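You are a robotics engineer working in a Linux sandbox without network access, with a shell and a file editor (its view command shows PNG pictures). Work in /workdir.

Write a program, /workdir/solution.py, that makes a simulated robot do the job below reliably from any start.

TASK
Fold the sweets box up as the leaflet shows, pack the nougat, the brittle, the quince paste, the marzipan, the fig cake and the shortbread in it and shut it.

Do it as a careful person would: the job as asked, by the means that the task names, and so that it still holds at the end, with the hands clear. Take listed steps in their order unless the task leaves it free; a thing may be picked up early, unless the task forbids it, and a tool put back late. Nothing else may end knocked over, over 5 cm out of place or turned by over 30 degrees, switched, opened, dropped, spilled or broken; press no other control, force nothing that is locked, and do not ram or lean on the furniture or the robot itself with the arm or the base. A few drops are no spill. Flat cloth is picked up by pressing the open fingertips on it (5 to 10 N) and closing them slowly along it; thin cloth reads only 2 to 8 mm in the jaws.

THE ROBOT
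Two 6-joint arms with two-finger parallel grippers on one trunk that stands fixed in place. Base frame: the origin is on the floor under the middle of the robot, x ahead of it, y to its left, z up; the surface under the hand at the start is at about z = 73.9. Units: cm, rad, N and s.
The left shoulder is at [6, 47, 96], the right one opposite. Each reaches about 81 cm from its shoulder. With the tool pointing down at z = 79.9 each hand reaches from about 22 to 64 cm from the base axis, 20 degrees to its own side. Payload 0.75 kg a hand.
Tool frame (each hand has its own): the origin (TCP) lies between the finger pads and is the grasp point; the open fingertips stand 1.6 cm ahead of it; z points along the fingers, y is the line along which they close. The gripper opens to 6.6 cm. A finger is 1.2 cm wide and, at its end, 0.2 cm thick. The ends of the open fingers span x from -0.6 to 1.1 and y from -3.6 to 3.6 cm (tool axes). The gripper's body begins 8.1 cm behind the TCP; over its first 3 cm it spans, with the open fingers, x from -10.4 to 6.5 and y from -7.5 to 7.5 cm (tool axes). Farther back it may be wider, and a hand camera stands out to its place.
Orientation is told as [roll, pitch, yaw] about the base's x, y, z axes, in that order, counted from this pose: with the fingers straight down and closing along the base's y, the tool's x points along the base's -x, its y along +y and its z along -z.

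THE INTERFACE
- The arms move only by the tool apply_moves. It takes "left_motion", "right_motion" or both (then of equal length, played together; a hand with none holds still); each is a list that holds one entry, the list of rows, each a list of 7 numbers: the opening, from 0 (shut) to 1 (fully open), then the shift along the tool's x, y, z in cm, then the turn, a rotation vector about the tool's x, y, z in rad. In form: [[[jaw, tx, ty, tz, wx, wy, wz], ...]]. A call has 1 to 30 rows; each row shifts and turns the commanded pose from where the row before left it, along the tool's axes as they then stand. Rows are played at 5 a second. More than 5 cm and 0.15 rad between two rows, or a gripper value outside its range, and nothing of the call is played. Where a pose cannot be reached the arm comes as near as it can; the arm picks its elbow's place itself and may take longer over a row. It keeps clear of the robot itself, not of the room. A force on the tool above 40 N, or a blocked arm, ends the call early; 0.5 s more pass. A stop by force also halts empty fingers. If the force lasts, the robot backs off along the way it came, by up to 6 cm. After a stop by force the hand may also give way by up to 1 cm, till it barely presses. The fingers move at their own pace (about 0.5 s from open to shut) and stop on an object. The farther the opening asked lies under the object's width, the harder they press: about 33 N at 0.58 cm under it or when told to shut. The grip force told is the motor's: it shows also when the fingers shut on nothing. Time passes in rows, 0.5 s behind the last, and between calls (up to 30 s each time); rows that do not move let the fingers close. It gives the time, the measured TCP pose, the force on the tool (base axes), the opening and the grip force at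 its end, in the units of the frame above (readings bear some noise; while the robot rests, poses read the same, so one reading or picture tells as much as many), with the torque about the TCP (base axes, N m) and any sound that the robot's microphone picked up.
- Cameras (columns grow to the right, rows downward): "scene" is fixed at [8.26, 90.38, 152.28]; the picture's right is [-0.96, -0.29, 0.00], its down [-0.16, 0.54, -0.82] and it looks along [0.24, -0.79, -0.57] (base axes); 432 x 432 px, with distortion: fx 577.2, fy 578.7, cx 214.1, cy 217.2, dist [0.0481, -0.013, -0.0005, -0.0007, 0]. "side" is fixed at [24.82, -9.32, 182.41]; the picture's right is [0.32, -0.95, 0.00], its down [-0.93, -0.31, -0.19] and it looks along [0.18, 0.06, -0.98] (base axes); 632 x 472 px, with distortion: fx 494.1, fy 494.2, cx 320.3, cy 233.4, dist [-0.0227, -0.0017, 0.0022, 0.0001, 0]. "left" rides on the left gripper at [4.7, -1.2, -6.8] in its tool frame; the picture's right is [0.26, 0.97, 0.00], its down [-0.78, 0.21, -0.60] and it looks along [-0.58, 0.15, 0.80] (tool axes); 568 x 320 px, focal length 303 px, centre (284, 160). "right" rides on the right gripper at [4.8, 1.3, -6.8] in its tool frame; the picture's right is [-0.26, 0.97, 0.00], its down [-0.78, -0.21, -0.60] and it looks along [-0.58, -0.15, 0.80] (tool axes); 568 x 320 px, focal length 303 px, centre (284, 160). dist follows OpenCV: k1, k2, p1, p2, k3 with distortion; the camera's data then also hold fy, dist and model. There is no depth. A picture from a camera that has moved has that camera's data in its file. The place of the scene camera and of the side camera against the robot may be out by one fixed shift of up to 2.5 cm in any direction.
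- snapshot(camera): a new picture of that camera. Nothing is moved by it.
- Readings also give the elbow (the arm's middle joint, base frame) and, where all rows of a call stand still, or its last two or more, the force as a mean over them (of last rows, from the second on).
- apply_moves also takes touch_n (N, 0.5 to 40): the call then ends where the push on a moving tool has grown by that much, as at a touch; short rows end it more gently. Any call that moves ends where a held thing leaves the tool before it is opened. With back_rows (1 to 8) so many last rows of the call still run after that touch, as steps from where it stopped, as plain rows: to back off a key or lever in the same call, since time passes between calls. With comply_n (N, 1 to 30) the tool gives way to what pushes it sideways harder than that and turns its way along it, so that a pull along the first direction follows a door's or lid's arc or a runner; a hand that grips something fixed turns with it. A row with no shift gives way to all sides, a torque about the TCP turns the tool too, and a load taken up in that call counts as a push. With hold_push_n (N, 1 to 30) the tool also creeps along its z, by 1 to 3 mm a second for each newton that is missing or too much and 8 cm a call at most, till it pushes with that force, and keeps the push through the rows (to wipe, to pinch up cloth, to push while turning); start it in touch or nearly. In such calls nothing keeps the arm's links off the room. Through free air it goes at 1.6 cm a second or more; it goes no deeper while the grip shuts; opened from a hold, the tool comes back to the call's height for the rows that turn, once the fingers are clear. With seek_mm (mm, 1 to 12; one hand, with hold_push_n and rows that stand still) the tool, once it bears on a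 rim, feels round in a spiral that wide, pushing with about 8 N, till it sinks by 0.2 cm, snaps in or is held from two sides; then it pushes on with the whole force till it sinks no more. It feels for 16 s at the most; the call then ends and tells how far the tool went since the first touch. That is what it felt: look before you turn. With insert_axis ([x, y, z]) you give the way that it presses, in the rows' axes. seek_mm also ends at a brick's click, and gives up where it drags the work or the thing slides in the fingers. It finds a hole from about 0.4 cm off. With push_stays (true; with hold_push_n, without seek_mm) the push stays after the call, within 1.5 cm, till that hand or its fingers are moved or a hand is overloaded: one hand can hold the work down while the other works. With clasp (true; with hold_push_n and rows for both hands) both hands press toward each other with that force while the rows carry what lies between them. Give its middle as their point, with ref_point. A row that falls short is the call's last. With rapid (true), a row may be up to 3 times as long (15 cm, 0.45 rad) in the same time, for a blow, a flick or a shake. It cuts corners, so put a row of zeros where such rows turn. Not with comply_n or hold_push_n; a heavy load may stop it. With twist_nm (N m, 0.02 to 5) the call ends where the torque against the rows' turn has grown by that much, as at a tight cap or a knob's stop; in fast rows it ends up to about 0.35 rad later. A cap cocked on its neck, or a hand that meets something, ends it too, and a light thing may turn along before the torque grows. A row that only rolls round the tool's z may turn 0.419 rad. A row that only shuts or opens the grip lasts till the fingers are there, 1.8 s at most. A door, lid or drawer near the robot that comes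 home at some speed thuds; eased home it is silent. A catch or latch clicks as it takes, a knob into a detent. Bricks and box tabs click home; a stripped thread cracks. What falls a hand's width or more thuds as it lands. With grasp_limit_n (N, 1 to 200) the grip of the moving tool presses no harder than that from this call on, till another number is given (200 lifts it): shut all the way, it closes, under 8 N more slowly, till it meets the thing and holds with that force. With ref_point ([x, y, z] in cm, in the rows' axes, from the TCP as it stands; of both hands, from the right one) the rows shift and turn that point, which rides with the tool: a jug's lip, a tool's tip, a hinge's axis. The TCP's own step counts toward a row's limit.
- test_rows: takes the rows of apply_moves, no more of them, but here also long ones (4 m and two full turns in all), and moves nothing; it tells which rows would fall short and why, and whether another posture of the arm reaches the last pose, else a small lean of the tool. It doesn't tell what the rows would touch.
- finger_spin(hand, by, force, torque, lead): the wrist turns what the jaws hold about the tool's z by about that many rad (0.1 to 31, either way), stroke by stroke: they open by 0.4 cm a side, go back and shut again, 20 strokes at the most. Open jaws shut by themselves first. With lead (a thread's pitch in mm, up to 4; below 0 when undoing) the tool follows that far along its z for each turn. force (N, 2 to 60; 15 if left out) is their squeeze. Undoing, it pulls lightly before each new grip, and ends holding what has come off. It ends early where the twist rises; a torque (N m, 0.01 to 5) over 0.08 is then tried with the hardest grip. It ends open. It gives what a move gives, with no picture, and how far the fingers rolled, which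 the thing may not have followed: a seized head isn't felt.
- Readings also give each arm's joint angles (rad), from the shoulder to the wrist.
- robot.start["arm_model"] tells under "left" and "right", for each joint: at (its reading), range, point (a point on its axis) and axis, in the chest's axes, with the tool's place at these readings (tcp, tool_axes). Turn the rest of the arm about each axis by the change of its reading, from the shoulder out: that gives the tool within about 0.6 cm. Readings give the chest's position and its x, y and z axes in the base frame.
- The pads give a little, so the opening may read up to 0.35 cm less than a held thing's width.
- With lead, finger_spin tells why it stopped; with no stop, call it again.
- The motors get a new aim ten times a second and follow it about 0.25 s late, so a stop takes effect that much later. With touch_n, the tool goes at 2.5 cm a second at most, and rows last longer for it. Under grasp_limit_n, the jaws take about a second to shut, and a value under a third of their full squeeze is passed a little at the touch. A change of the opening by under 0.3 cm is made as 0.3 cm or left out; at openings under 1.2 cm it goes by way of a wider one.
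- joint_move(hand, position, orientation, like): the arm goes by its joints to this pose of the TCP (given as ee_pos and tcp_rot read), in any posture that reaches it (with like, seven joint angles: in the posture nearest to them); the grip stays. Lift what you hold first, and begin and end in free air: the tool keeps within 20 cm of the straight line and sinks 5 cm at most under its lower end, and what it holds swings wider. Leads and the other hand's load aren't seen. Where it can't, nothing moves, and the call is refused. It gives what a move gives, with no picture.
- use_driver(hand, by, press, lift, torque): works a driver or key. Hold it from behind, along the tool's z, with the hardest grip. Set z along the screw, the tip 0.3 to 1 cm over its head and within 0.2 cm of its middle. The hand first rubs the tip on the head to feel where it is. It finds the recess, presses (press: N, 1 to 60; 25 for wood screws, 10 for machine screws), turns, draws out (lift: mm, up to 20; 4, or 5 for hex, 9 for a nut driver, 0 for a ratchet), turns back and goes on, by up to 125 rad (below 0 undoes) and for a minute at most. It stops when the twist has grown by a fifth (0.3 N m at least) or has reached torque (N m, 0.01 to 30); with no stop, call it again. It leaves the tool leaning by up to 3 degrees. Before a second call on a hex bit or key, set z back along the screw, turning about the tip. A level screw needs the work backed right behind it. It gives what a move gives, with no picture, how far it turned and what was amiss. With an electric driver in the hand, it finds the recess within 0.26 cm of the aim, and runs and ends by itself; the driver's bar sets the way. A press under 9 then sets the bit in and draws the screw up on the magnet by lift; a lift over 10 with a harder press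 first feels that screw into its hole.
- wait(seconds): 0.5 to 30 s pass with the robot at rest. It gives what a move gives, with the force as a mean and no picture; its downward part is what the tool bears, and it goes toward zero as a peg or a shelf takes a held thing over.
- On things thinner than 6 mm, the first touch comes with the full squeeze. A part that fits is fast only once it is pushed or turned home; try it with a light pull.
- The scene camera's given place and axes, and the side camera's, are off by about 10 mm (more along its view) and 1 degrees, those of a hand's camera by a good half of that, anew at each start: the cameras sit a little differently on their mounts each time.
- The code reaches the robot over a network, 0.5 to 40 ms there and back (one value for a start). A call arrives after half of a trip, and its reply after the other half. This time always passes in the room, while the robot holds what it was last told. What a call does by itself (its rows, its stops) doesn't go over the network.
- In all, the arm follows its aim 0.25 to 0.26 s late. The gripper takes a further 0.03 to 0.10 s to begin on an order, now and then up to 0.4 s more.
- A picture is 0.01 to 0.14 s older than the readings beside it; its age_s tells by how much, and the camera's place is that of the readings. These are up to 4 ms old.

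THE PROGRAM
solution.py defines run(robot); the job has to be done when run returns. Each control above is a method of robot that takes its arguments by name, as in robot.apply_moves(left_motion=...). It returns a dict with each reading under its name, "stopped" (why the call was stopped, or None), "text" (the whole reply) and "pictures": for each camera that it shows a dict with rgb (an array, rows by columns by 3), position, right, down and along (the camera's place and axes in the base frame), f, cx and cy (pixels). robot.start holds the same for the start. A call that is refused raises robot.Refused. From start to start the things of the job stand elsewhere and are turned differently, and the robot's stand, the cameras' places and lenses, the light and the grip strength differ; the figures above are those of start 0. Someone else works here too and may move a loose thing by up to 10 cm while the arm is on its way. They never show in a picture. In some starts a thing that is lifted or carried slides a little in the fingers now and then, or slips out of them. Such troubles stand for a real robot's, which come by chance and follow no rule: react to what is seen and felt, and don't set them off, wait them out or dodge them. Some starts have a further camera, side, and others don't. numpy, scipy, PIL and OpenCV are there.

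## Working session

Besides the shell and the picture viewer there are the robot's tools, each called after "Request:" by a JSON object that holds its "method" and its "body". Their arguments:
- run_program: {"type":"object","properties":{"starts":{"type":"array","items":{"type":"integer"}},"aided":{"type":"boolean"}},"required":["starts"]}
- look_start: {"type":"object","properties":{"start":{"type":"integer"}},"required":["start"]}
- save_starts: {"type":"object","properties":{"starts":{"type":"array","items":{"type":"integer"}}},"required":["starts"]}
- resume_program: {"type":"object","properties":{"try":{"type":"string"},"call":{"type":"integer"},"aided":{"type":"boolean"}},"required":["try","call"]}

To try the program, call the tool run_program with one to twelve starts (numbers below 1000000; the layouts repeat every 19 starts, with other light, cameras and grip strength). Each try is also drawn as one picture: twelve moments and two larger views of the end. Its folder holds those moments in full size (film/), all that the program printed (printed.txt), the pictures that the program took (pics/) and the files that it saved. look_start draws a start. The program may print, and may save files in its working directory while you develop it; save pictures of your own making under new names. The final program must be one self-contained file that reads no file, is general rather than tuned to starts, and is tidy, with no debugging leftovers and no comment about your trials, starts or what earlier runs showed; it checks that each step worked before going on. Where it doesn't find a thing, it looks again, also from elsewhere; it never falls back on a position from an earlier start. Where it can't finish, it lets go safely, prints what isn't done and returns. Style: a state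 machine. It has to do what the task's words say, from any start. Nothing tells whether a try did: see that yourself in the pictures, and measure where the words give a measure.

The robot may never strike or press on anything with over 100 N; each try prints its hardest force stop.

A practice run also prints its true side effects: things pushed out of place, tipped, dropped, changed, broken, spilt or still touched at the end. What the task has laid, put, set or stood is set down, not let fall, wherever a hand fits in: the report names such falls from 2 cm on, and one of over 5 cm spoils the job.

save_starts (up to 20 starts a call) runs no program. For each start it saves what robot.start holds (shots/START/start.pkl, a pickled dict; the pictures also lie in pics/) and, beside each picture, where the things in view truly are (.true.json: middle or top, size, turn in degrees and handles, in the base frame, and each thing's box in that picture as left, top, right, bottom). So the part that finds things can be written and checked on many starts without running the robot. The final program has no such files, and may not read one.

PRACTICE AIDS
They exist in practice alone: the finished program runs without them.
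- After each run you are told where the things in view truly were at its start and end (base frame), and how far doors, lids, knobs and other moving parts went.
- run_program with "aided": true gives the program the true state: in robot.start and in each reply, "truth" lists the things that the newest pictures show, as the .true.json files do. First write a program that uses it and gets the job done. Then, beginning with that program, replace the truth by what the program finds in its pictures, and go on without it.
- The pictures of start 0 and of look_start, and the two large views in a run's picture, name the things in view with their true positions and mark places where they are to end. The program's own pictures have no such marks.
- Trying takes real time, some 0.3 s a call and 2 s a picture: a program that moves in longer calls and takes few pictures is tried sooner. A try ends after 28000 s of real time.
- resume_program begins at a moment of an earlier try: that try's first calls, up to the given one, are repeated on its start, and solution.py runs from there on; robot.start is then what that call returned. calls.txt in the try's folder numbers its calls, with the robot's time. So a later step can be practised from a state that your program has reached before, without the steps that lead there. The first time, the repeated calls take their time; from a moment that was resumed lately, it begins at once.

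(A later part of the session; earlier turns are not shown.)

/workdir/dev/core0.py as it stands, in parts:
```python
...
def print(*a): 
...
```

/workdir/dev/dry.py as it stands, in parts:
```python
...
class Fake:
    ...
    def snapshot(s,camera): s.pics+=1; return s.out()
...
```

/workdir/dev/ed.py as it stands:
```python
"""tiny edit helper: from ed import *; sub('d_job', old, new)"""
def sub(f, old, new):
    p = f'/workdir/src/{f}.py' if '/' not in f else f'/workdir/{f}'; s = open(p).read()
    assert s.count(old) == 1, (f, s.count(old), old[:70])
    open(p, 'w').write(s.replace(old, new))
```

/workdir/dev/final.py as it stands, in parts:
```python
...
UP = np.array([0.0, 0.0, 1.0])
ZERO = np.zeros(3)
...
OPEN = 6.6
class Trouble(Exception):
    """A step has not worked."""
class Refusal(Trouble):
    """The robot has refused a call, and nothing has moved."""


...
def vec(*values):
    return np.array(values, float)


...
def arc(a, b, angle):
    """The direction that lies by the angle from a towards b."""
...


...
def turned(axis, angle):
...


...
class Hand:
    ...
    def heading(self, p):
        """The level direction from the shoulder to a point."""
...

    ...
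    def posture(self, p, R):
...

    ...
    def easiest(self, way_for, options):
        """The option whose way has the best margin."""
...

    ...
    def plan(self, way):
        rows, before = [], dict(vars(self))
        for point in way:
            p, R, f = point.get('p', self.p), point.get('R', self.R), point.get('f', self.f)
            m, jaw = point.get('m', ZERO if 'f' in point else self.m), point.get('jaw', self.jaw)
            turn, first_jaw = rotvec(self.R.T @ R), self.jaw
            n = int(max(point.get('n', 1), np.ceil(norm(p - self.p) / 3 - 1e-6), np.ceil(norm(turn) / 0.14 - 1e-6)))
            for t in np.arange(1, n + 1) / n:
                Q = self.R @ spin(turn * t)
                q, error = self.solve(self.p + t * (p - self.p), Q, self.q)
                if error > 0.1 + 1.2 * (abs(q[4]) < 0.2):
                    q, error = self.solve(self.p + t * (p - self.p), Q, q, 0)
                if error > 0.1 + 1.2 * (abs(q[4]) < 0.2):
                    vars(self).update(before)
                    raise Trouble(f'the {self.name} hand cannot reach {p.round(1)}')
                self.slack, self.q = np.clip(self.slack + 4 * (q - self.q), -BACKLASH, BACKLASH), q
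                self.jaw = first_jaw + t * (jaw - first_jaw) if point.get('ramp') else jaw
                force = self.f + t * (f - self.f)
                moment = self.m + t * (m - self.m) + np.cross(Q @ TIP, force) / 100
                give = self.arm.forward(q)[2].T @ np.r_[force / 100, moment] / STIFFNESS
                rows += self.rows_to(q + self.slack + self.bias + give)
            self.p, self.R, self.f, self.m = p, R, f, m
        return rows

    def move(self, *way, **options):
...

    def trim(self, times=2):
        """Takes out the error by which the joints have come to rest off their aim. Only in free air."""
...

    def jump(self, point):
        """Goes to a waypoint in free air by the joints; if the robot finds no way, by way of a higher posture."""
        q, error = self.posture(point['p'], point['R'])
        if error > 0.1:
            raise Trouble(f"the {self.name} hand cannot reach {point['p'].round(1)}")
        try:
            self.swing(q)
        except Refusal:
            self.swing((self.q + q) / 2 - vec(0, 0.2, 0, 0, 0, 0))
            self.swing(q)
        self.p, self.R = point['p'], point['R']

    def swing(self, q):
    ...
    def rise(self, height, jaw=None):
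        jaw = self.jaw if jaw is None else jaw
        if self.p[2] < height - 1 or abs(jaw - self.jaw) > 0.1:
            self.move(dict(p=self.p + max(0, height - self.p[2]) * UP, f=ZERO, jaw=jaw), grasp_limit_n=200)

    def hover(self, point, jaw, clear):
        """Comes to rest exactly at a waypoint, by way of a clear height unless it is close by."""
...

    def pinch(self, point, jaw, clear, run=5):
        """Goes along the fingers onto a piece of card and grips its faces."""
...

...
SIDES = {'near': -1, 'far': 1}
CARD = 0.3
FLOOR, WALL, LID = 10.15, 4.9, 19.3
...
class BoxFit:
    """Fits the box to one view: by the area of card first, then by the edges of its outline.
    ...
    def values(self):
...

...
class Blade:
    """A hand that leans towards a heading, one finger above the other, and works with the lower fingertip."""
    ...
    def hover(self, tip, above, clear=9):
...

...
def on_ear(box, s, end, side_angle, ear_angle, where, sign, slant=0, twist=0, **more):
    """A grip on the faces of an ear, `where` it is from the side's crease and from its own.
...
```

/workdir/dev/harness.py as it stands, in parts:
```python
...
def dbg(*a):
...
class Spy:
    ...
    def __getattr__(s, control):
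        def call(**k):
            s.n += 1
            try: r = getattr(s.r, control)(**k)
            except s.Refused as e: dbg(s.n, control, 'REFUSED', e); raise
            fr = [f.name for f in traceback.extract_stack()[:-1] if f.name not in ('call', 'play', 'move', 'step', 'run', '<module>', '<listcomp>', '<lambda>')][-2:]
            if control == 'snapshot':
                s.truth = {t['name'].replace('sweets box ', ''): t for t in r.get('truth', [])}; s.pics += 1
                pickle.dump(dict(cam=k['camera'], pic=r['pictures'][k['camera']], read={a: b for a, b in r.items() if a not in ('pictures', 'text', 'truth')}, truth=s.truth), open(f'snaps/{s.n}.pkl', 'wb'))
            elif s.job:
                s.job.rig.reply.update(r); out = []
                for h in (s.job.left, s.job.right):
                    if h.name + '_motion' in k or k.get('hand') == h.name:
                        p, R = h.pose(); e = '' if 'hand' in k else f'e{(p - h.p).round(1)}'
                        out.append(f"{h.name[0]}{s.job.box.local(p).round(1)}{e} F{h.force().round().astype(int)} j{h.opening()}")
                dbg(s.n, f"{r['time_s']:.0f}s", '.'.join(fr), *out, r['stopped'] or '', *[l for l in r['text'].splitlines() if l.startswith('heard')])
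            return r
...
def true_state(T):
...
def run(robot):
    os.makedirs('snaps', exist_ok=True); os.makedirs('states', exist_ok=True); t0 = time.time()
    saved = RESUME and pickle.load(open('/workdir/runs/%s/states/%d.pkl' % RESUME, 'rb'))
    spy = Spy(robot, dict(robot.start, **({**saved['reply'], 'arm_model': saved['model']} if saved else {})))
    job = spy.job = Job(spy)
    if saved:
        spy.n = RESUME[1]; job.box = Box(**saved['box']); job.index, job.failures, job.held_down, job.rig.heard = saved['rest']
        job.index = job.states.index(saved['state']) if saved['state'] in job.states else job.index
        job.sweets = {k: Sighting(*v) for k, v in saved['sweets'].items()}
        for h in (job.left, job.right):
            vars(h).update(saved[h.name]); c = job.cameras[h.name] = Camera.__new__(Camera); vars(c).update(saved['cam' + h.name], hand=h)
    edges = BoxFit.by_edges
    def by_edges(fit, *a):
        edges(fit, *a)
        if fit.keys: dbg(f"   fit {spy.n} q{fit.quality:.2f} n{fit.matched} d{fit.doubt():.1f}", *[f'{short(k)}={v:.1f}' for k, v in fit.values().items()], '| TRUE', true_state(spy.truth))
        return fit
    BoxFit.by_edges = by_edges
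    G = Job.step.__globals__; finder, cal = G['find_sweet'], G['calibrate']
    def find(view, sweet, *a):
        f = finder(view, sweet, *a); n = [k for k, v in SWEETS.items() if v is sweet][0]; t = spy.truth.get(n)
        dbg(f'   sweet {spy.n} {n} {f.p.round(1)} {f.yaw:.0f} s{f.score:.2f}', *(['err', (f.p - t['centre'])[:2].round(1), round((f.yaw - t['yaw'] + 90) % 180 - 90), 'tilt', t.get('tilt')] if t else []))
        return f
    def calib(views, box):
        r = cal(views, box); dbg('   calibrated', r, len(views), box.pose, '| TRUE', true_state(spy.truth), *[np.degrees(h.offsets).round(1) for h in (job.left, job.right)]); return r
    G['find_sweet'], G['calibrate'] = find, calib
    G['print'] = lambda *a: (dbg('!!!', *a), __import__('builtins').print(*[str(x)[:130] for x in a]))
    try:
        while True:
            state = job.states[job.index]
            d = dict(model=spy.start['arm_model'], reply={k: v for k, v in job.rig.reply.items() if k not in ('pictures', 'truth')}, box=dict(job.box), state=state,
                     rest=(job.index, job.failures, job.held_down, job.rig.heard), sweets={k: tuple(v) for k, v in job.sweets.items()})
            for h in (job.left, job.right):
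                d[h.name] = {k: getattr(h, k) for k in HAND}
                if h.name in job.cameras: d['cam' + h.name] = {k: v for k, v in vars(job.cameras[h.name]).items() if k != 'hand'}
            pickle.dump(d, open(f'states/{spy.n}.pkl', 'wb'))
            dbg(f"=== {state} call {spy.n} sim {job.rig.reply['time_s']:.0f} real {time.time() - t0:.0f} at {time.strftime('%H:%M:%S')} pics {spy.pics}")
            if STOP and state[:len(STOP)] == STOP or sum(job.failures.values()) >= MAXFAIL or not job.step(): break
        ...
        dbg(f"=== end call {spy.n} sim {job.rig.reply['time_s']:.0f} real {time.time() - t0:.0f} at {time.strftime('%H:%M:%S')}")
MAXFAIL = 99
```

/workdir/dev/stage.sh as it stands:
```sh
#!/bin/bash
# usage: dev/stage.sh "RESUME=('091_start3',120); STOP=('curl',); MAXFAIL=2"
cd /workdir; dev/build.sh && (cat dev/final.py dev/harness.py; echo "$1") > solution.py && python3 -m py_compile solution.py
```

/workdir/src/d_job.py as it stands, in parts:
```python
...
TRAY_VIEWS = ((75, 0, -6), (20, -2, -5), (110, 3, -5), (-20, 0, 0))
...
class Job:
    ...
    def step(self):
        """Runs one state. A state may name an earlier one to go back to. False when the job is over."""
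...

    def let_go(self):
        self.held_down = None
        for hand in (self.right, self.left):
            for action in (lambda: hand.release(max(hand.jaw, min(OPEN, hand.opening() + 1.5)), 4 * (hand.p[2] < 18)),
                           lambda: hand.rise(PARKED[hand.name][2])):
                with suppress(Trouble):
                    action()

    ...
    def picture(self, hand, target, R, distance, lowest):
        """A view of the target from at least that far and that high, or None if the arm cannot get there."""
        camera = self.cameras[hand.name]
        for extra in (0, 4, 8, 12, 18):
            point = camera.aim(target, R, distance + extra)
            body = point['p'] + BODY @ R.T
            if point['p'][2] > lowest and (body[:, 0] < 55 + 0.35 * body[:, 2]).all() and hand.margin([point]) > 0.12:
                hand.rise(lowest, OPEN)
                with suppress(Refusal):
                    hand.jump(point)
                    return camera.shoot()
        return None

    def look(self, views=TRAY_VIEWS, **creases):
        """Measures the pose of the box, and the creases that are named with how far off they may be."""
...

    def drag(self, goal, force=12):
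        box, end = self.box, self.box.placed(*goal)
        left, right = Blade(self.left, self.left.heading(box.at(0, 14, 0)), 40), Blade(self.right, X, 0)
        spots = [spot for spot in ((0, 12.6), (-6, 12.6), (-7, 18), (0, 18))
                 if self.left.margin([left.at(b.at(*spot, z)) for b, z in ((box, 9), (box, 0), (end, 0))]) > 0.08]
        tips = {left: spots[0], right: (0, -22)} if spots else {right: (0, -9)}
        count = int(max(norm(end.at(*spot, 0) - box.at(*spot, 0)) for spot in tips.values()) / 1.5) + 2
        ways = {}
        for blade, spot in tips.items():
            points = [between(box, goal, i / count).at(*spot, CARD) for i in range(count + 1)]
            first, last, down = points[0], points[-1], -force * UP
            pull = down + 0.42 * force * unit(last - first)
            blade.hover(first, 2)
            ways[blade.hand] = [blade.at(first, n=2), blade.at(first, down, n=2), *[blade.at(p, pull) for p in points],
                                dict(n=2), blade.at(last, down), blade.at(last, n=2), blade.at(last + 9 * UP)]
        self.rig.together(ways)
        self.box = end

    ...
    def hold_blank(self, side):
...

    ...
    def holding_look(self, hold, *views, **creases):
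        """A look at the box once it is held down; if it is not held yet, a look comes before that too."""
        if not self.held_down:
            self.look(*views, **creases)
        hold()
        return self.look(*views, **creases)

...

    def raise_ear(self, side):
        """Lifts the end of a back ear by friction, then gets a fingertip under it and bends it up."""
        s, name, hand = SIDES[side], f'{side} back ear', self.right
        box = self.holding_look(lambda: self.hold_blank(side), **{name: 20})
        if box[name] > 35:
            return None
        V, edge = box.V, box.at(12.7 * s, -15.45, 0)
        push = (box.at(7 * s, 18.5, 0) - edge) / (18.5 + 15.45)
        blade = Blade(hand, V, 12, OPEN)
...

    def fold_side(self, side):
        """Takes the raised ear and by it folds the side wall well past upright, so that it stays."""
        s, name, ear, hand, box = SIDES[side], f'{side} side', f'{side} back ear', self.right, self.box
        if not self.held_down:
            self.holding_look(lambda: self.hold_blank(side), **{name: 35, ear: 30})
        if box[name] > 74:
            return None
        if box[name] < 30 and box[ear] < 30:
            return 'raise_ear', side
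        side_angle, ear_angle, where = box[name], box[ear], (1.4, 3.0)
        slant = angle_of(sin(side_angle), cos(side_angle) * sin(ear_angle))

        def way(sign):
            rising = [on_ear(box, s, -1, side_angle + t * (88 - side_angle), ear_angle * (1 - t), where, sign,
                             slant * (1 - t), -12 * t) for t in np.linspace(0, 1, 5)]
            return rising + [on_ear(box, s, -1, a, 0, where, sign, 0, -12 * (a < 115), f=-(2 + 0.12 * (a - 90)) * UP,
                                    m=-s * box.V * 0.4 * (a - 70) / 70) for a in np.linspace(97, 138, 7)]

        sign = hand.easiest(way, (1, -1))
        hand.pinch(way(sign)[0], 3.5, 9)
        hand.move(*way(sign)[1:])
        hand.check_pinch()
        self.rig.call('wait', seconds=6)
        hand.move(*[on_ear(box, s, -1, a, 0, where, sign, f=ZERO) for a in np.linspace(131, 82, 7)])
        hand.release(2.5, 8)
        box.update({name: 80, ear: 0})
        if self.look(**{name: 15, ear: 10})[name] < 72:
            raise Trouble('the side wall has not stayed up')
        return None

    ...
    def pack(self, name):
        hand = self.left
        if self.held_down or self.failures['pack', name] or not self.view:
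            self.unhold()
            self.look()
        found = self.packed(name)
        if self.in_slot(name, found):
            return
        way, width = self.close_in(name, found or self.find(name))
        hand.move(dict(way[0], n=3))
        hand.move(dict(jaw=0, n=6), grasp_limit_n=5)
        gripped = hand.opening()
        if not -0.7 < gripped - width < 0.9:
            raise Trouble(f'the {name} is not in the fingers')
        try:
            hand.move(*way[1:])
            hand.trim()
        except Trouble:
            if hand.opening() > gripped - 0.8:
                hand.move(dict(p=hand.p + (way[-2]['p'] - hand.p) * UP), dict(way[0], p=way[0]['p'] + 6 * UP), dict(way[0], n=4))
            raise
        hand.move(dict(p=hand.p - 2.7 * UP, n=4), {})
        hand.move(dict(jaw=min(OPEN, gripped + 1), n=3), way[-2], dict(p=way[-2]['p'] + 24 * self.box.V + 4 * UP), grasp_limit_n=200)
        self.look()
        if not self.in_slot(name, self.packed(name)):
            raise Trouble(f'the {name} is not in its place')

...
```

View /workdir/runs/093_start3/film.png

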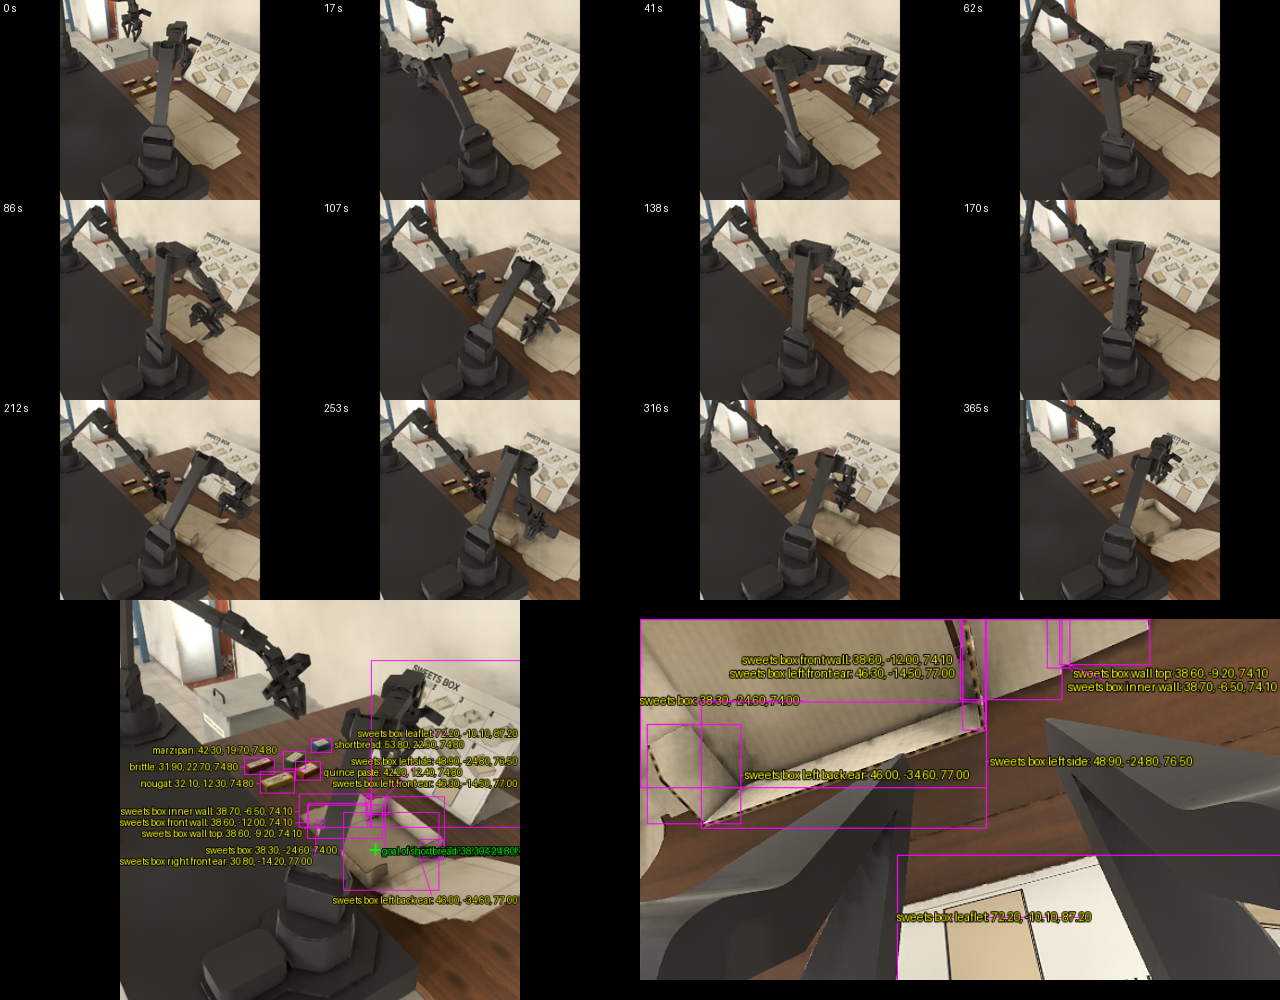

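```bash
cd /workdir && grep -A200 "=== ('turn_ear', 'far', 'front')" runs/093_start3/dbg.txt | cut -c1-190 | head -42; grep -n "def front" -A8 dev/lid.py | cut -c1-220 | head -12
```

```text
=== ('turn_ear', 'far', 'front') call 182 sim 284 real 490 at 14:52:34 pics 27
183 285s hover.rise r[ 6.6 -9.8 11. ]e[-0.3 -0.2 -0. ] F[ 1  0 -3] j3.47 
184 287s jump.swing r[11.4 13.5 11.3] F[-8 -7  0] j3.47 
185 288s pinch.hover r[11.4 13.4  6.7]e[-0.2 -0.1  0.4] F[1 1 2] j3.47 
186 289s hover.trim r[11.8 13.3  6.3]e[ 0.2 -0.1 -0.1] F[-7 -7  0] j3.47 
187 290s hover.trim r[11.6 13.5  6.2]e[-0.1  0.1 -0.2] F[ 5  5 -2] j3.47 
188 292s turn_ear.pinch r[10.8 13.4  2.6]e[ 0.1 -0.   0.1] F[3 1 4] j0.19 
189 298s _run_code.turn_ear r[9.  6.5 2.8]e[-0.  -0.   0.2] F[-4 -2  2] j0.25 
190 301s _run_code.turn_ear r[ 7.1 10.2  3.1]e[0.3 0.  0.2] F[ 0 -2  3] j0.19 
191 303s turn_ear.release r[ 7.1 10.1  9.7]e[-0.4 -0.3 -0.2] F[ 0  0 -4] j2.48 
=== ('shift', 'far', (38, -25, 0)) call 191 sim 303 real 530 at 14:53:14 pics 27
192 305s shift.unhold l[10.3 29.5  9.4]e[-0.3 -0.3 -0. ] F[ 4 -3 -3] j0.0 
193 306s picture.rise r[ 7.2 10.1 14.7]e[-0.3 -0.3 -0.3] F[ 0  0 -2] j6.57 
194 309s jump.swing r[ -7.3 -17.7  23. ] F[4 0 2] j6.57 
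   fit 195 q0.90 n153 d0.2 x=36.5 y=-25.5 y=18.0 | TRUE [37.1, -25.5] 18.0 t0 nbe=92 ffe=80
196 310s hover.rise r[ -8.7 -17.1  22.9]e[-0.2 -0.   0.3] F[4 0 1] j3.97 
197 311s jump.swing r[11.3 -0.8 12.1] F[-6 -4  0] j3.97 
198 312s pinch.hover r[11.3 -0.8  7.2]e[-0.3  0.1  0.2] F[1 1 2] j3.97 
199 313s hover.trim r[11.4 -1.2  6.9]e[-0.  -0.2 -0.1] F[-5 -3  1] j3.97 
200 314s hover.trim r[11.6 -0.9  7. ]e[ 0.   0.1 -0.1] F[-5 -4  0] j3.97 
201 316s take_side.pinch r[10.7 -1.   2.2]e[0.1 0.  0.1] F[1 0 4] j0.19 
202 318s shift.take_side r[11.1 -4.1  2.3]e[ 0.1  0.1 -0.2] F[1 0 1] j0.19 
203 319s take_side.trim r[11.  -4.2  2.4]e[ 0.  -0.1 -0.1] F[ 5  3 -3] j0.19 
204 321s shift.release r[10.3 -1.3  9.5]e[-0.2 -0.3 -0.1] F[ 0  0 -3] j3.97 
205 322s picture.rise r[10.3 -1.2 14.9]e[-0.2 -0.2 -0.1] F[ 0  0 -2] j6.57 
206 324s jump.swing r[ -7.1 -17.8  23.2] F[3 1 2] j6.57 
   fit 207 q0.88 n149 d0.2 x=37.9 y=-25.1 y=-0.1 | TRUE [38.5, -25.1] 0.0 t0 nfe=80 nbe=92 ffe=80
=== ('tip',) call 207 sim 324 real 573 at 14:53:57 pics 29
208 325s hover.rise r[ -7.1 -17.8  23.1]e[ 0.1 -0.   0.5] F[ 3  2 -1] j2.98 
209 327s jump.swing r[ 8.2 10.3 11.1] F[-8 -6  0] j2.98 
210 328s pinch.hover r[ 8.4 10.5  8.2]e[0.  0.2 0.1] F[1 1 1] j2.98 
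211 328s hover.trim r[ 8.3 10.1  7.9]e[-0.  -0.2 -0.3] F[-3  0  0] j2.98 
212 329s hover.trim r[ 8.3 10.2  8.3]e[-0.1 -0.1  0.1] F[-6 -5  0] j2.98 
213 331s tip.pinch r[ 7.3 10.4  3.5]e[0.1 0.1 0.2] F[ 1 -1  6] j0.19 
214 338s _run_code.tip r[ 7.2 -4.3 20.3]e[ -0.  -14.6  17. ] F[ 3  1 -1] j0.19 
215 340s _run_code.tip r[ 7.1 10.3  3.6]e[-0.1  0.1  0.3] F[-7 -5  0] j0.19 
216 342s tip.release r[ 8.7 10.2 10.1]e[-0.2 -0.1 -0. ] F[ 1  1 -3] j2.48 
!!! ('tip',): the right hand cannot reach [ 46.8 -14.8  24.7]
217 344s let_go.release r[ 9.8 10.2 14.4]e[-0.  -0.1  0.3] F[-8 -7  0] j3.97 
218 345s let_go.release l[-0.6 33.3 12.5]e[ 0.1 -0.3  0.1] F[ 4 -4 -3] j1.49 
219 346s let_go.rise l[-0.7 33.2 20.2]e[-0.  -0.4  0.2] F[-1 -1 -3] j1.49 
=== ('tip',) call 219 sim 346 real 616 at 14:54:40 pics 29
2:def front(b,h,u=0,z=2.2,sg=None):
3-    """pose of a face grip on the front wall for box pose (c,B), tray tipped by a about the back hinge"""
4-    def at(c,B,a=0,**k):
5-        Q=B@rv([rad(a),0,0]); return dict(p=c+B@[0,-10.15,.15]+Q@[u,20.0,z],R=frame(-Q[:,2],Q[:,1]*sg),**k)
6-    if sg is None:
7-        m=[]
8-        for sg in (1,-1): m.append(abs(h.posture(**at(b.c,b.B))[0][5]))
9-        sg=(1,-1)[int(np.argmin(m))]
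10-    return at
```

```bash
cd /workdir && for s in 3 17 8 11 14; do echo $s $(ls runs/093_start$s/film | tail -5) $(grep -E "_run_code.tip" runs/093_start$s/dbg.txt | cut -d' ' -f2); done; tail -22 runs/093_start3/calls.txt | tr '\n' ';'
```

```text
3 07_170s.png 08_212s.png 09_253s.png 10_316s.png 11_365s.png 338s 340s 358s 360s
17 07_174s.png 08_217s.png 09_259s.png 10_324s.png 11_376s.png 347s 349s 368s 371s
8 07_170s.png 08_213s.png 09_269s.png 10_318s.png 11_373s.png 363s 366s
11 07_171s.png 08_216s.png 09_257s.png 10_320s.png 11_373s.png 344s 346s 365s 368s
14 07_172s.png 08_214s.png 09_256s.png 10_324s.png 11_379s.png 349s 352s 370s 373s
207 323.6 s snapshot;208 324.7 s apply_moves;209 326.9 s joint_move;210 327.6 s apply_moves;211 328.3 s apply_moves;212 329.0 s apply_moves;213 331.3 s apply_moves;214 337.9 s apply_moves;215 340.2 s apply_moves;216 341.9 s apply_moves;217 343.5 s apply_moves;218 345.3 s apply_moves;219 346.4 s apply_moves;220 347.3 s apply_moves;221 348.1 s apply_moves;222 349.0 s apply_moves;223 351.3 s apply_moves;224 357.9 s apply_moves;225 360.2 s apply_moves;226 361.9 s apply_moves;227 363.7 s apply_moves;228 365.0 s apply_moves;
```

```bash
cd /workdir && python3 - <<'E'
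import pickle,glob,collections,re
c=collections.Counter()
for f in sorted(glob.glob('runs/0[2-9]*/log.pkl')):
    try: L=pickle.load(open(f,'rb'))
    except Exception as e: continue
    def walk(o):
        if isinstance(o,dict):
            if 'text' in o:
                for l in str(o['text']).splitlines():
                    if not re.match(r'(left_|right_|time_s|chest)',l): c[re.sub(r'-?\d+\.?\d*','#',l)[:260]]+=1
            else:
                for v in o.values(): walk(v)
        elif isinstance(o,(list,tuple)):
            for v in o: walk(v)
    walk(L)
for k,v in c.most_common(22): print(v,k)
E
grep -h -i -o "fell short.\{0,250\}" runs/0*/dbg.txt | sed 's/[0-9.-]\+/#/g' | sort | uniq -c | sort -rn | head -5
```

```text
      1 fell short
```

```bash
cd /workdir && grep -n "short" dev/m.py dev/core1.py dev/core0.py | cut -c1-260; python3 - <<'E'
import pickle
d=pickle.load(open('/workdir/runs/093_start0/states/77.pkl','rb')); print(d['reply']['text']); print([k for k in d['reply'] if not k.startswith(('left','right'))])
import numpy as np; np.set_printoptions(precision=2,suppress=True)
print(d['left']['q'],d['left']['sent'],d['left']['bias'])
d=pickle.load(open('/workdir/runs/093_start0/snaps/74.pkl','rb')); print(d['read']['left_joint angles'])
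E
```

```text
dev/m.py:116:            if norm(p-s.p)>2.5: raise Unreach(f'{s.h} fell short {p} {s.p}')
time_s: 97.3
left_ee_pos: [33.11, -3.97, 88.16]
left_tcp_rot: [-0.719, -0.012, 0.072]
left_force: [0.9, -1.0, -3.1]
left_torque: [-0.05, -0.06, 0.09]
left_opening: 1.49
left_finger_force: 0.0
left_joint angles: [0.969, 0.531, 0.0, 1.59, 0.759, 0.492, 0.452]
left_elbow: [17.52, 30.2, 118.91]
right_ee_pos: [26.34, -31.28, 99.69]
right_tcp_rot: [0.11, -0.005, 0.374]
right_force: [2.6, 2.1, 0.3]
right_torque: [-0.02, -0.03, -0.01]
right_opening: 6.55
right_finger_force: 0.1
right_joint angles: [0.576, -0.332, 0.0, 2.129, 0.11, 1.319, 0.175]
right_elbow: [2.51, -49.2, 126.31]
left joints allow a turn about the tool's z of: [3.491, -2.618]
chest position: [0.02, 0.0, 95.99]
chest axes: [[1.0, 0.0, 0.0], [0.0, 1.0, 0.0], [0.0, 0.0, 1.0]]
['stopped', 'text', 'time_s', 'chest position', 'chest axes', 'arm_model', 'taken']
[0.93 0.41 1.55 0.65 0.62 0.61] [0.93 0.38 1.55 0.67 0.62 0.59] [-0.   -0.02  0.    0.02 -0.   -0.02]Traceback (most recent call last):
  File "<stdin>", line 5, in <module>
KeyError: 'left_joint angles'
```

```bash
cd /workdir/dev && python3 - <<'E'
from ed import *
sub('a_motion','''    """The robot has refused a call, and nothing has moved."""''','''    """A move is not possible, and nothing has moved."""''')
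sub('a_motion',"raise Trouble(f'the {self.name} hand cannot reach {p.round(1)}')","raise Refusal(f'the {self.name} hand cannot reach {p.round(1)}')")
sub('a_motion','''    def jump(self, point):
        """Goes to a waypoint in free air by the joints; if the robot finds no way, by way of a higher posture."""''','''    def jump(self, point, detour=True):
        """Goes to a waypoint in free air by the joints; if the robot finds no way, by a detour through a higher posture."""''')
sub('a_motion','''        except Refusal:
            self.swing((self.q''','''        except Refusal:
            if not detour:
                raise
            self.swing((self.q''')
sub('a_motion','''        jaw = self.jaw if jaw is None else jaw
        if self.p[2] < height - 1 or abs(jaw - self.jaw) > 0.1:
            self.move(dict(p=self.p + max(0, height - self.p[2]) * UP, f=ZERO, jaw=jaw), grasp_limit_n=200)
''','''        """Goes straight up or, at the end of its reach, up and towards the shoulder."""
        jaw, missing = self.jaw if jaw is None else jaw, max(0, height - self.p[2])
        if missing < 1 and abs(jaw - self.jaw) < 0.1:
            return None
        for inwards in (0, 0.3, 0.7):
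            with suppress(Refusal):
                p = self.p + missing * (UP - inwards * self.heading(self.p))
                return self.move(dict(p=p, f=ZERO, jaw=jaw), grasp_limit_n=200)
        raise Trouble(f'the {self.name} hand cannot rise')
''')
sub('d_job',"                    hand.jump(point)\n","                    hand.jump(point, detour=False)\n")
sub('d_job',"    def let_go(self):\n        self.held_down = None\n","    def let_go(self):\n        self.held_down = self.view = None\n")
sub('d_job','''        """A look at the box once it is held down; if it is not held yet, a look comes before that too."""
        if not self.held_down:
''','''        """A look at the box once it is held down; after a mishap, a look comes before that too."""
        if not self.view:
''')
sub('d_job',"if self.held_down or self.failures['pack', name] or not self.view:","if self.held_down or not self.view:")
sub('d_job',"def drag(self, goal, force=12):","def drag(self, goal, force=11):")
sub('d_job',"tips = {left: spots[0], right: (0, -22)} if spots","tips = {left: spots[0], right: (np.clip(42 - box.at(0, -22, 0)[0], -6, 7), -22)} if spots")
s=open('../src/d_job.py').read()
a=s.index("    def raise_ear(self, side):"); b=s.index("    def fold_side(self, side):")
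s=s[:a]+'''    def pry(self, s, depth):
        """Presses a fingertip against the end of a back ear and lifts it by friction. True if it has not slid off."""
        hand, box, V = self.right, self.box, self.box.V
        blade, edge = Blade(hand, V, 12, OPEN), box.at(12.7 * s, -15.45, 0)
        push = (box.at(7 * s, 18.5, 0) - edge) / (18.5 + 15.45)
        blade.hover(edge - 0.7 * V, 1.5)
        hand.move(blade.at(edge - 0.7 * V + 0.1 * UP, n=3))
        for force in (1, 3, 5):
            if hand.force()[2] < 8:
                hand.move(blade.at(edge - 0.7 * V, -force * UP, n=2))
        low = edge + (blade.tip()[2] - depth) * UP
        hand.move(blade.at(low - 0.7 * V), blade.at(low + 0.5 * V, n=3), blade.at(low + 0.5 * V, 2 * push, n=2))
        touch = blade.tip()
        hand.move(blade.at(touch, 6 * push, n=2),
                  *[blade.at(touch + 5.6 * (V - arc(V, -UP, a)), (6 - a / 20) * arc(push, -UP, a))
                    for a in np.linspace(0, 32, 7)], {})
        tip = blade.tip()
        hand.move(blade.at(tip - 0.5 * V, n=3), blade.at(edge - 1.5 * V + tip[2] * UP, n=2))
        return (tip - touch) @ V < 1.55

    def raise_ear(self, side):
        """Pries a back ear off the table, then gets a fingertip under it and bends it up."""
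        s, name, hand = SIDES[side], f'{side} back ear', self.right
        box = self.holding_look(lambda: self.hold_blank(side))
        any(self.pry(s, depth) for depth in (0, 0.1, -0.06))
        blade = Blade(hand, box.V, 22, OPEN)

        def at(v, z, force=0, n=2):
            return blade.at(box.at(12.7 * s, v, z), force * box.V, n=n)

        hand.move(at(-16.7, 0.8, n=3), at(-16.6, 0.45))
        hand.trim(1)
        hand.move(at(-14.8, 0.45), at(-12.2, 1.3, 1), at(-10.9, 3, 1.5, 3), at(-9.6, 3.5, 1.5), {}, at(-15, 4), at(-17, 7))
        box[name] = 40
        return None if self.look(**{name: 25})[name] > 35 else ('raise_ear', side)

'''+s[b:]
open('../src/d_job.py','w').write(s)
# harness
sub('dev/harness.py',"except s.Refused as e: dbg(s.n, control, 'REFUSED', e); raise","except s.Refused as e: s.n -= 1; dbg('-', control, 'REFUSED', e); raise")
sub('dev/harness.py',"if l.startswith('heard')])","if not l.startswith(('left_', 'right_', 'time_s', 'chest', 'left joints', 'right joints'))])")
sub('dev/harness.py',"""    saved = RESUME and pickle.load(open('/workdir/runs/%s/states/%d.pkl' % RESUME, 'rb'))
""","""    saved = RESUME and min([dict(pickle.load(open('/workdir/runs/%s/states/%d.pkl' % r, 'rb')), call=r[1]) for r in RESUME],
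                           key=lambda d: abs(d['reply']['time_s'] - robot.start['time_s']) + norm(vec(*d['reply']['right_ee_pos']) - robot.start['right_ee_pos']))
""")
sub('dev/harness.py',"spy.n = RESUME[1]; ","spy.n = saved['call']; ")
sub('dev/harness.py',"    edges = BoxFit.by_edges\n","        if saved['state'][0] != 'pack': job.view = True\n    edges = BoxFit.by_edges\n")
sub('dev/harness.py',"    try:\n        while True:","    try:\n        while EXP(job, spy) if EXP else True:")
sub('dev/harness.py',"MAXFAIL = 99","""MAXFAIL = 99
EXP = None
def peek(job, cam='scene'):
    job.rig.robot.snapshot(camera=cam); dbg('   peek', job.rig.robot.n, true_state(job.rig.robot.truth))""")
E
cd .. && cat > /tmp/exp.py <<'E'
RESUME=[('093_start3',207),('093_start0',46)]; MAXFAIL=2
def EXP(job,spy):
    if job.states[job.index][0]=='raise_ear':
        job.step(); job.look(TRAY_VIEWS[1:]); job.let_go(); return False
    hand,box=job.right,job.box; hinge=box.at(0,-FLOOR,CARD/2)
    def at(angle,sign,moment=0.0):
        grip=on_ear(box,1,1,box['far side'],box['far front ear'],(2.4,3.6),sign); Q=turned(box.U,angle)
        return dict(p=hinge+Q@(grip['p']-hinge),R=Q@grip['R'],f=ZERO,m=moment*box.U)
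    way=lambda sign:[at(a,sign,0.2*min(1,a/30)) for a in np.linspace(0,86,13)]
    sign=hand.easiest(way,(1,-1)); hand.pinch(at(0,sign),3,11); W=way(sign)
    for i in (1,4,7,10):
        hand.move(*W[i:i+3]); peek(job)
    peek(job,'right'); return False
E
dev/stage.sh "$(cat /tmp/exp.py)"
```

```text
(no output)
```

Request:
{"method": "resume_program", "body": {"try": "093_start0", "call": 46, "aided": true}}

```text
start 0: the program ran to its end; ended at 93 s after 27 calls; force stops 0; side effects: none; picture: runs/094_start0/film.png
truly, at the start (base frame, cm): sweets box middle [49.6, -19.9, 74.0], turned 180.0 degrees; nougat middle [29.1, 2.4, 74.8], turned -20.0 degrees; sweets box inside top [49.6, -20.1, 74.2], turned 180.0 degrees; brittle middle [27.6, 17.9, 74.8], turned 23.0 degrees; quince paste middle [33.7, 9.6, 74.8], turned 2.0 degrees; marzipan middle [54.8, 5.8, 74.8], turned 9.0 degrees; fig cake middle [41.9, 7.6, 74.8], turned 12.0 degrees; shortbread middle [58.4, 13.4, 74.8], turned 16.0 degrees; sweets box right side middle [37.0, -19.8, 74.0], turned to 0.0 degrees (shut 90.0, open 0.0); sweets box right front ear middle [37.1, -7.1, 74.0], turned to -0.0 degrees (shut 90.0, open 0.0); sweets box front wall middle [49.7, -7.3, 74.0], turned to -0.0 degrees (shut 90.0, open 0.0); sweets box wall top middle [49.7, -4.5, 74.0], turned to -0.0 degrees (shut 90.0, open 0.0); sweets box right back ear middle [36.9, -32.4, 74.0], turned to 0.0 degrees (shut 90.0, open 0.0); sweets box inner wall middle [49.7, -1.8, 74.0], turned to 0.0 degrees (shut 90.0, open 0.0); sweets box back wall middle [49.5, -32.5, 74.0], turned to -0.0 degrees (shut 90.0, open 0.0); sweets box left side middle [62.2, -20.0, 74.0], turned to 0.0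 degrees (shut 90.0, open 0.0)
truly, at the end (base frame, cm): sweets box middle [42.0, -23.2, 74.1], turned -174.0 degrees; nougat middle [29.1, 2.4, 74.8], turned -20.0 degrees; sweets box inside top [42.0, -23.3, 74.2], turned -174.0 degrees; brittle middle [27.6, 17.9, 74.8], turned 23.0 degrees; quince paste middle [33.7, 9.6, 74.8], turned 2.0 degrees; marzipan middle [54.8, 5.8, 74.8], turned 9.0 degrees; fig cake middle [41.9, 7.6, 74.8], turned 12.0 degrees; shortbread middle [58.4, 13.4, 74.8], turned 16.0 degrees; sweets box inner wall middle [40.2, -5.1, 74.0], turned to 0.0 degrees (shut 90.0, open 0.0); sweets box right front ear middle [28.2, -11.7, 74.1], turned to 0.3 degrees (shut 90.0, open 0.0); sweets box wall top middle [40.5, -7.8, 74.1], turned to -0.0 degrees (shut 90.0, open 0.0); sweets box front wall middle [40.7, -10.6, 74.1], turned to -0.0 degrees (shut 90.0, open 0.0); sweets box right back ear middle [30.6, -36.0, 76.1], turned to 47.9 degrees (shut 90.0, open 0.0); sweets box right side middle [29.4, -24.4, 74.1], turned to 0.1 degrees (shut 90.0, open 0.0); sweets box left front ear middle [53.3, -9.3, 74.1], turned to 0.3 degrees (shut 90.0, open 0.0); sweets box back wall middle [43.2, -35.7, 74.0], turned to 0.0 degrees (shut 90.0, open 0.0)
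truly, parts that move: sweets box right side turns from 90 (shut) to 0 (open) degrees: 0 at the start, 0 to 0.1 on the way, 0.1 at the end; sweets box right front ear turns from 90 (shut) to 0 (open) degrees: -0 at the start, -0 to 0.3 on the way, 0.3 at the end; sweets box front wall turns from 90 (shut) to 0 (open) degrees: -0 at the start, -0 to -0 on the way, -0 at the end; sweets box wall top turns from 90 (shut) to 0 (open) degrees: -0 at the start, -0.2 to 0.1 on the way, -0 at the end; sweets box right back ear turns from 90 (shut) to 0 (open) degrees: 0 at the start, 0 to 48.1 on the way, 47.9 at the end; sweets box inner wall turns from 90 (shut) to 0 (open) degrees: 0 at the start, 0 to 0.2 on the way, 0 at the end; sweets box back wall turns from 90 (shut) to 0 (open) degrees: -0 at the start, -0.2 to -0 on the way, 0 at the end; sweets box left side turns from 90 (shut) to 0 (open) degrees: 0 at the start, 0 to 0 on the way, 0 at the end
```

Request:
{"method": "resume_program", "body": {"try": "093_start3", "call": 207, "aided": true}}

```text
start 3: the program ran to its end; ended at 336 s after 15 calls; force stops 0; side effects: sweets box left front ear is still touched; picture: runs/095_start3/film.png
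truly, at the start (base frame, cm): sweets box middle [36.7, -13.3, 74.0], turned 180.0 degrees; nougat middle [32.1, 12.3, 74.8], turned 1.0 degrees; sweets box inside top [36.7, -13.5, 74.2], turned 180.0 degrees; brittle middle [31.9, 22.7, 74.8], turned 2.0 degrees; quince paste middle [42.2, 12.4, 74.8], turned 9.0 degrees; marzipan middle [42.3, 19.7, 74.8], turned 23.0 degrees; fig cake middle [57.0, 9.4, 74.8], turned -31.0 degrees; shortbread middle [53.8, 22.6, 74.8], turned 1.0 degrees; sweets box left side middle [49.3, -13.3, 74.0], turned to 0.0 degrees (shut 90.0, open 0.0); sweets box front wall middle [36.7, -0.7, 74.0], turned to -0.0 degrees (shut 90.0, open 0.0); sweets box back wall middle [36.6, -25.9, 74.0], turned to -0.0 degrees (shut 90.0, open 0.0); sweets box wall top middle [36.7, 2.1, 74.0], turned to -0.0 degrees (shut 90.0, open 0.0); sweets box left front ear middle [49.3, -0.6, 74.0], turned to -0.0 degrees (shut 90.0, open 0.0); sweets box right side middle [24.1, -13.3, 74.0], turned to 0.0 degrees (shut 90.0, open 0.0); sweets box left back ear middle [49.2, -25.9, 74.0], turned to 0.0 degrees (shut 90.0, open 0.0); sweets box inner wall middle [36.7, 4.8, 74.0], turned to 0.0 degrees (shut 90.0, open 0.0)
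truly, at the end (base frame, cm): sweets box middle [38.9, -34.3, 84.7], turned 176.0 degrees; nougat middle [32.1, 12.3, 74.8], turned 1.0 degrees; sweets box inside top [38.9, -34.4, 84.5], turned 176.0 degrees; brittle middle [31.9, 22.7, 74.8], turned 2.0 degrees; quince paste middle [42.2, 12.4, 74.8], turned 9.0 degrees; marzipan middle [42.3, 19.7, 74.8], turned 23.0 degrees; fig cake middle [57.0, 9.4, 74.8], turned -31.0 degrees; shortbread middle [53.8, 22.6, 74.8], turned 1.0 degrees; sweets box left front ear middle [46.8, -36.9, 94.9], turned to 85.2 degrees (shut 90.0, open 0.0); sweets box front wall middle [39.2, -33.1, 97.3], turned to 0.4 degrees (shut 90.0, open 0.0); sweets box wall top middle [39.2, -32.9, 100.0], turned to 0.3 degrees (shut 90.0, open 0.0); sweets box left side middle [49.5, -37.3, 84.8], turned to 77.2 degrees (shut 90.0, open 0.0); sweets box inner wall middle [39.2, -32.7, 102.8], turned to 0.2 degrees (shut 90.0, open 0.0); sweets box right front ear middle [31.2, -35.8, 95.3], turned to 80.3 degrees (shut 90.0, open 0.0); sweets box left back ear middle [46.6, -38.7, 75.1], turned to 90.8 degrees (shut 90.0, open 0.0); sweets box right side middle [28.2, -36.0, 85.0], turned to 79.7 degrees (shut 90.0, open 0.0)
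truly, parts that move: sweets box left side turns from 90 (shut) to 0 (open) degrees: 0 at the start, 0 to 135.9 on the way, 77.2 at the end; sweets box front wall turns from 90 (shut) to 0 (open) degrees: -0 at the start, -4 to 1.2 on the way, 0.4 at the end; sweets box back wall turns from 90 (shut) to 0 (open) degrees: -0 at the start, -2.7 to 0.8 on the way, -0.1 at the end; sweets box wall top turns from 90 (shut) to 0 (open) degrees: -0 at the start, -0.2 to 2.2 on the way, 0.3 at the end; sweets box left front ear turns from 90 (shut) to 0 (open) degrees: -0 at the start, -2.1 to 148.9 on the way, 85.2 at the end; sweets box right side turns from 90 (shut) to 0 (open) degrees: 0 at the start, 0 to 136.2 on the way, 79.7 at the end; sweets box left back ear turns from 90 (shut) to 0 (open) degrees: 0 at the start, 0 to 161 on the way, 90.8 at the end; sweets box inner wall turns from 90 (shut) to 0 (open) degrees: 0 at the start, 0 to 2.2 on the way, 0.2 at the end
```

```bash
cd /workdir; ls runs | tail -2; cut -c1-330 runs/094_*/dbg.txt | tail -32;  cut -c1-200 runs/095_*/dbg.txt
```

```text
094_start0
095_start3
47 60s hover.hover l[-6.6 18.3  3.4]e[ 0.4 -0.1  0.5] F[-2  3  2] j0.0 
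48 61s hover.trim l[-6.8 18.3  3.1]e[ 0.2 -0.   0.2] F[0 0 2] j0.0 
49 62s hover.trim l[-7.1 18.5  2.8]e[-0.1  0.1 -0.1] F[-2  1  2] j0.0 
50 64s hold_down.press l[-7.1 18.6  0.3]e[-0.1  0.2 -0.1] F[ 0 -4 16] j0.0 
51 64s jump.swing r[ -7.3 -18.7  24. ] F[-4 -1 -2] j6.55 
   fit 52 q1.00 n132 d0.2 x=42.3 y=-24.5 y=5.8 | TRUE [42.5, -24.3] 6.0 t0 
53 66s jump.swing r[-12.7 -12.8   9.2] F[0 0 2] j6.55 
54 67s hover.hover r[-12.7 -12.8   2.4]e[-0.  -0.1  0.1] F[2 0 3] j6.55 
55 68s hover.trim r[-12.7 -12.7   2.2]e[-0.  0. -0.] F[-4  1  2] j6.55 
56 69s <genexpr>.pry r[-12.6 -12.7   0.9]e[0.1 0.1 0.1] F[0 0 2] j6.55 
57 70s <genexpr>.pry r[-12.6 -12.7   0.8]e[0.1 0.1 0.1] F[ 1 -1  5] j6.55 
58 71s <genexpr>.pry r[-12.6 -12.7   0.8]e[0.1 0.1 0. ] F[1 1 5] j6.52 
59 72s <genexpr>.pry r[-12.6 -12.7   0.8]e[0.1 0.1 0. ] F[-1  1  6] j6.52 
60 74s <genexpr>.pry r[-12.6 -12.4   0.7]e[ 0.2 -0.8 -0. ] F[ -5 -12   3] j6.61 
61 76s <genexpr>.pry r[-12.7 -11.5   4. ]e[-0.   0.1  0.3] F[-2 -8  1] j6.61 
62 78s <genexpr>.pry r[-12.6 -13.5   4.1]e[0.1 0.  0.2] F[-2  0 -2] j6.55 
63 80s EXP.raise_ear r[-12.5 -13.3   1.8]e[0.1 0.1 0.1] F[-1 -1  2] j6.55 
64 80s raise_ear.trim r[-12.9 -13.5   1.7]e[-0.1 -0.1 -0.1] F[-1  1  2] j6.55 
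65 84s EXP.raise_ear r[-12.8 -13.7   8.3]e[-0.1  0.  -0. ] F[-1  0 -3] j6.55 
66 85s picture.rise r[-12.7 -13.8  14.9]e[-0.  -0.  -0.1] F[ 0  0 -3] j6.55 
67 86s jump.swing r[ -7.1 -18.8  23.8] F[-4  0 -1] j6.55 
   fit 68 q1.00 n144 d1.0 x=42.2 y=-24.4 y=5.5 nbe=47.2 | TRUE [42.5, -24.3] 6.0 t0 nbe=48
69 88s jump.swing r[-16.3  -6.8  24.1] F[4 1 0] j6.55 
   fit 70 q0.98 n168 d0.2 x=42.5 y=-24.6 y=5.5 | TRUE [42.5, -24.3] 6.0 t0 nbe=48
71 90s let_go.release r[-16.6  -6.5  24.1]e[-0.1 -0.2  0.1] F[3 2 0] j6.55 
72 91s let_go.release l[-7.5 18.4  0.9]e[ 0.2 -2.7 -2.5] F[ 0 -2  4] j1.42  left hand out of reach, approached as far as the arm can: row 1 (row 1: the arm can't take that pose from this posture; short by 0.0 cm and 0.052 rad)
73 93s let_go.rise l[-8.5 20.1 13.1]e[-1.  -1.2 -6.9] F[-1 -1 -3] j1.49 
=== end call 73 sim 93 real 51 at 15:01:29
208 325s hover.rise r[ -7.1 -17.8  23.2]e[ 0.1 -0.1  0.5] F[2 0 0] j2.98 
209 327s jump.swing r[ 8.2 10.4 11.1] F[-8 -5  1] j2.98 
210 328s pinch.hover r[ 8.4 10.4  8.3]e[0.  0.2 0.1] F[1 1 2] j2.98 
211 328s hover.trim r[ 8.3 10.1  8. ]e[-0.1 -0.2 -0.2] F[-8 -6  0] j2.98 
212 329s hover.trim r[ 8.4 10.4  8. ]e[-0.   0.1 -0.1] F[ 2  1 -2] j2.98 
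213 331s EXP.pinch r[ 7.2 10.4  3.1]e[-0.1  0.1 -0.2] F[3 2 7] j0.19 
214 332s _run_code.EXP r[ 7.5  7.7 10.6]e[ 0.3 -0.   0. ] F[ 7  3 -1] j0.19 
   peek 215 [38.9, -25.8] -1.0 t20 ns=80 nfe=80 fs=80 ffe=84 fbe=91
216 334s _run_code.EXP r[ 7.6  2.8 16.7]e[0.4 0.2 0.3] F[ 6  1 -2] j0.19 
   peek 217 [38.9, -27.9] -2.0 t40 ns=80 nfe=80 fs=79 ffe=85 fbe=91
218 335s _run_code.EXP r[ 7.6 -4.  20.6]e[0.4 0.2 0.6] F[0 0 2] j0.19 
   peek 219 [39.0, -30.9] -3.0 t61 ns=80 nfe=80 fs=79 ffe=85 fbe=91
220 336s _run_code.EXP r[  7.4 -11.9  21.3]e[0.2 0.  0.5] F[-4  1  3] j0.19 
   peek 221 [38.9, -34.3] -4.0 t85 ns=80 nfe=80 fs=77 ffe=85 fbe=91
   peek 222 [38.9, -34.3] -4.0 t85 ns=80 nfe=80 fs=77 ffe=85 fbe=91
=== end call 222 sim 336 real 17 at 15:10:39
```

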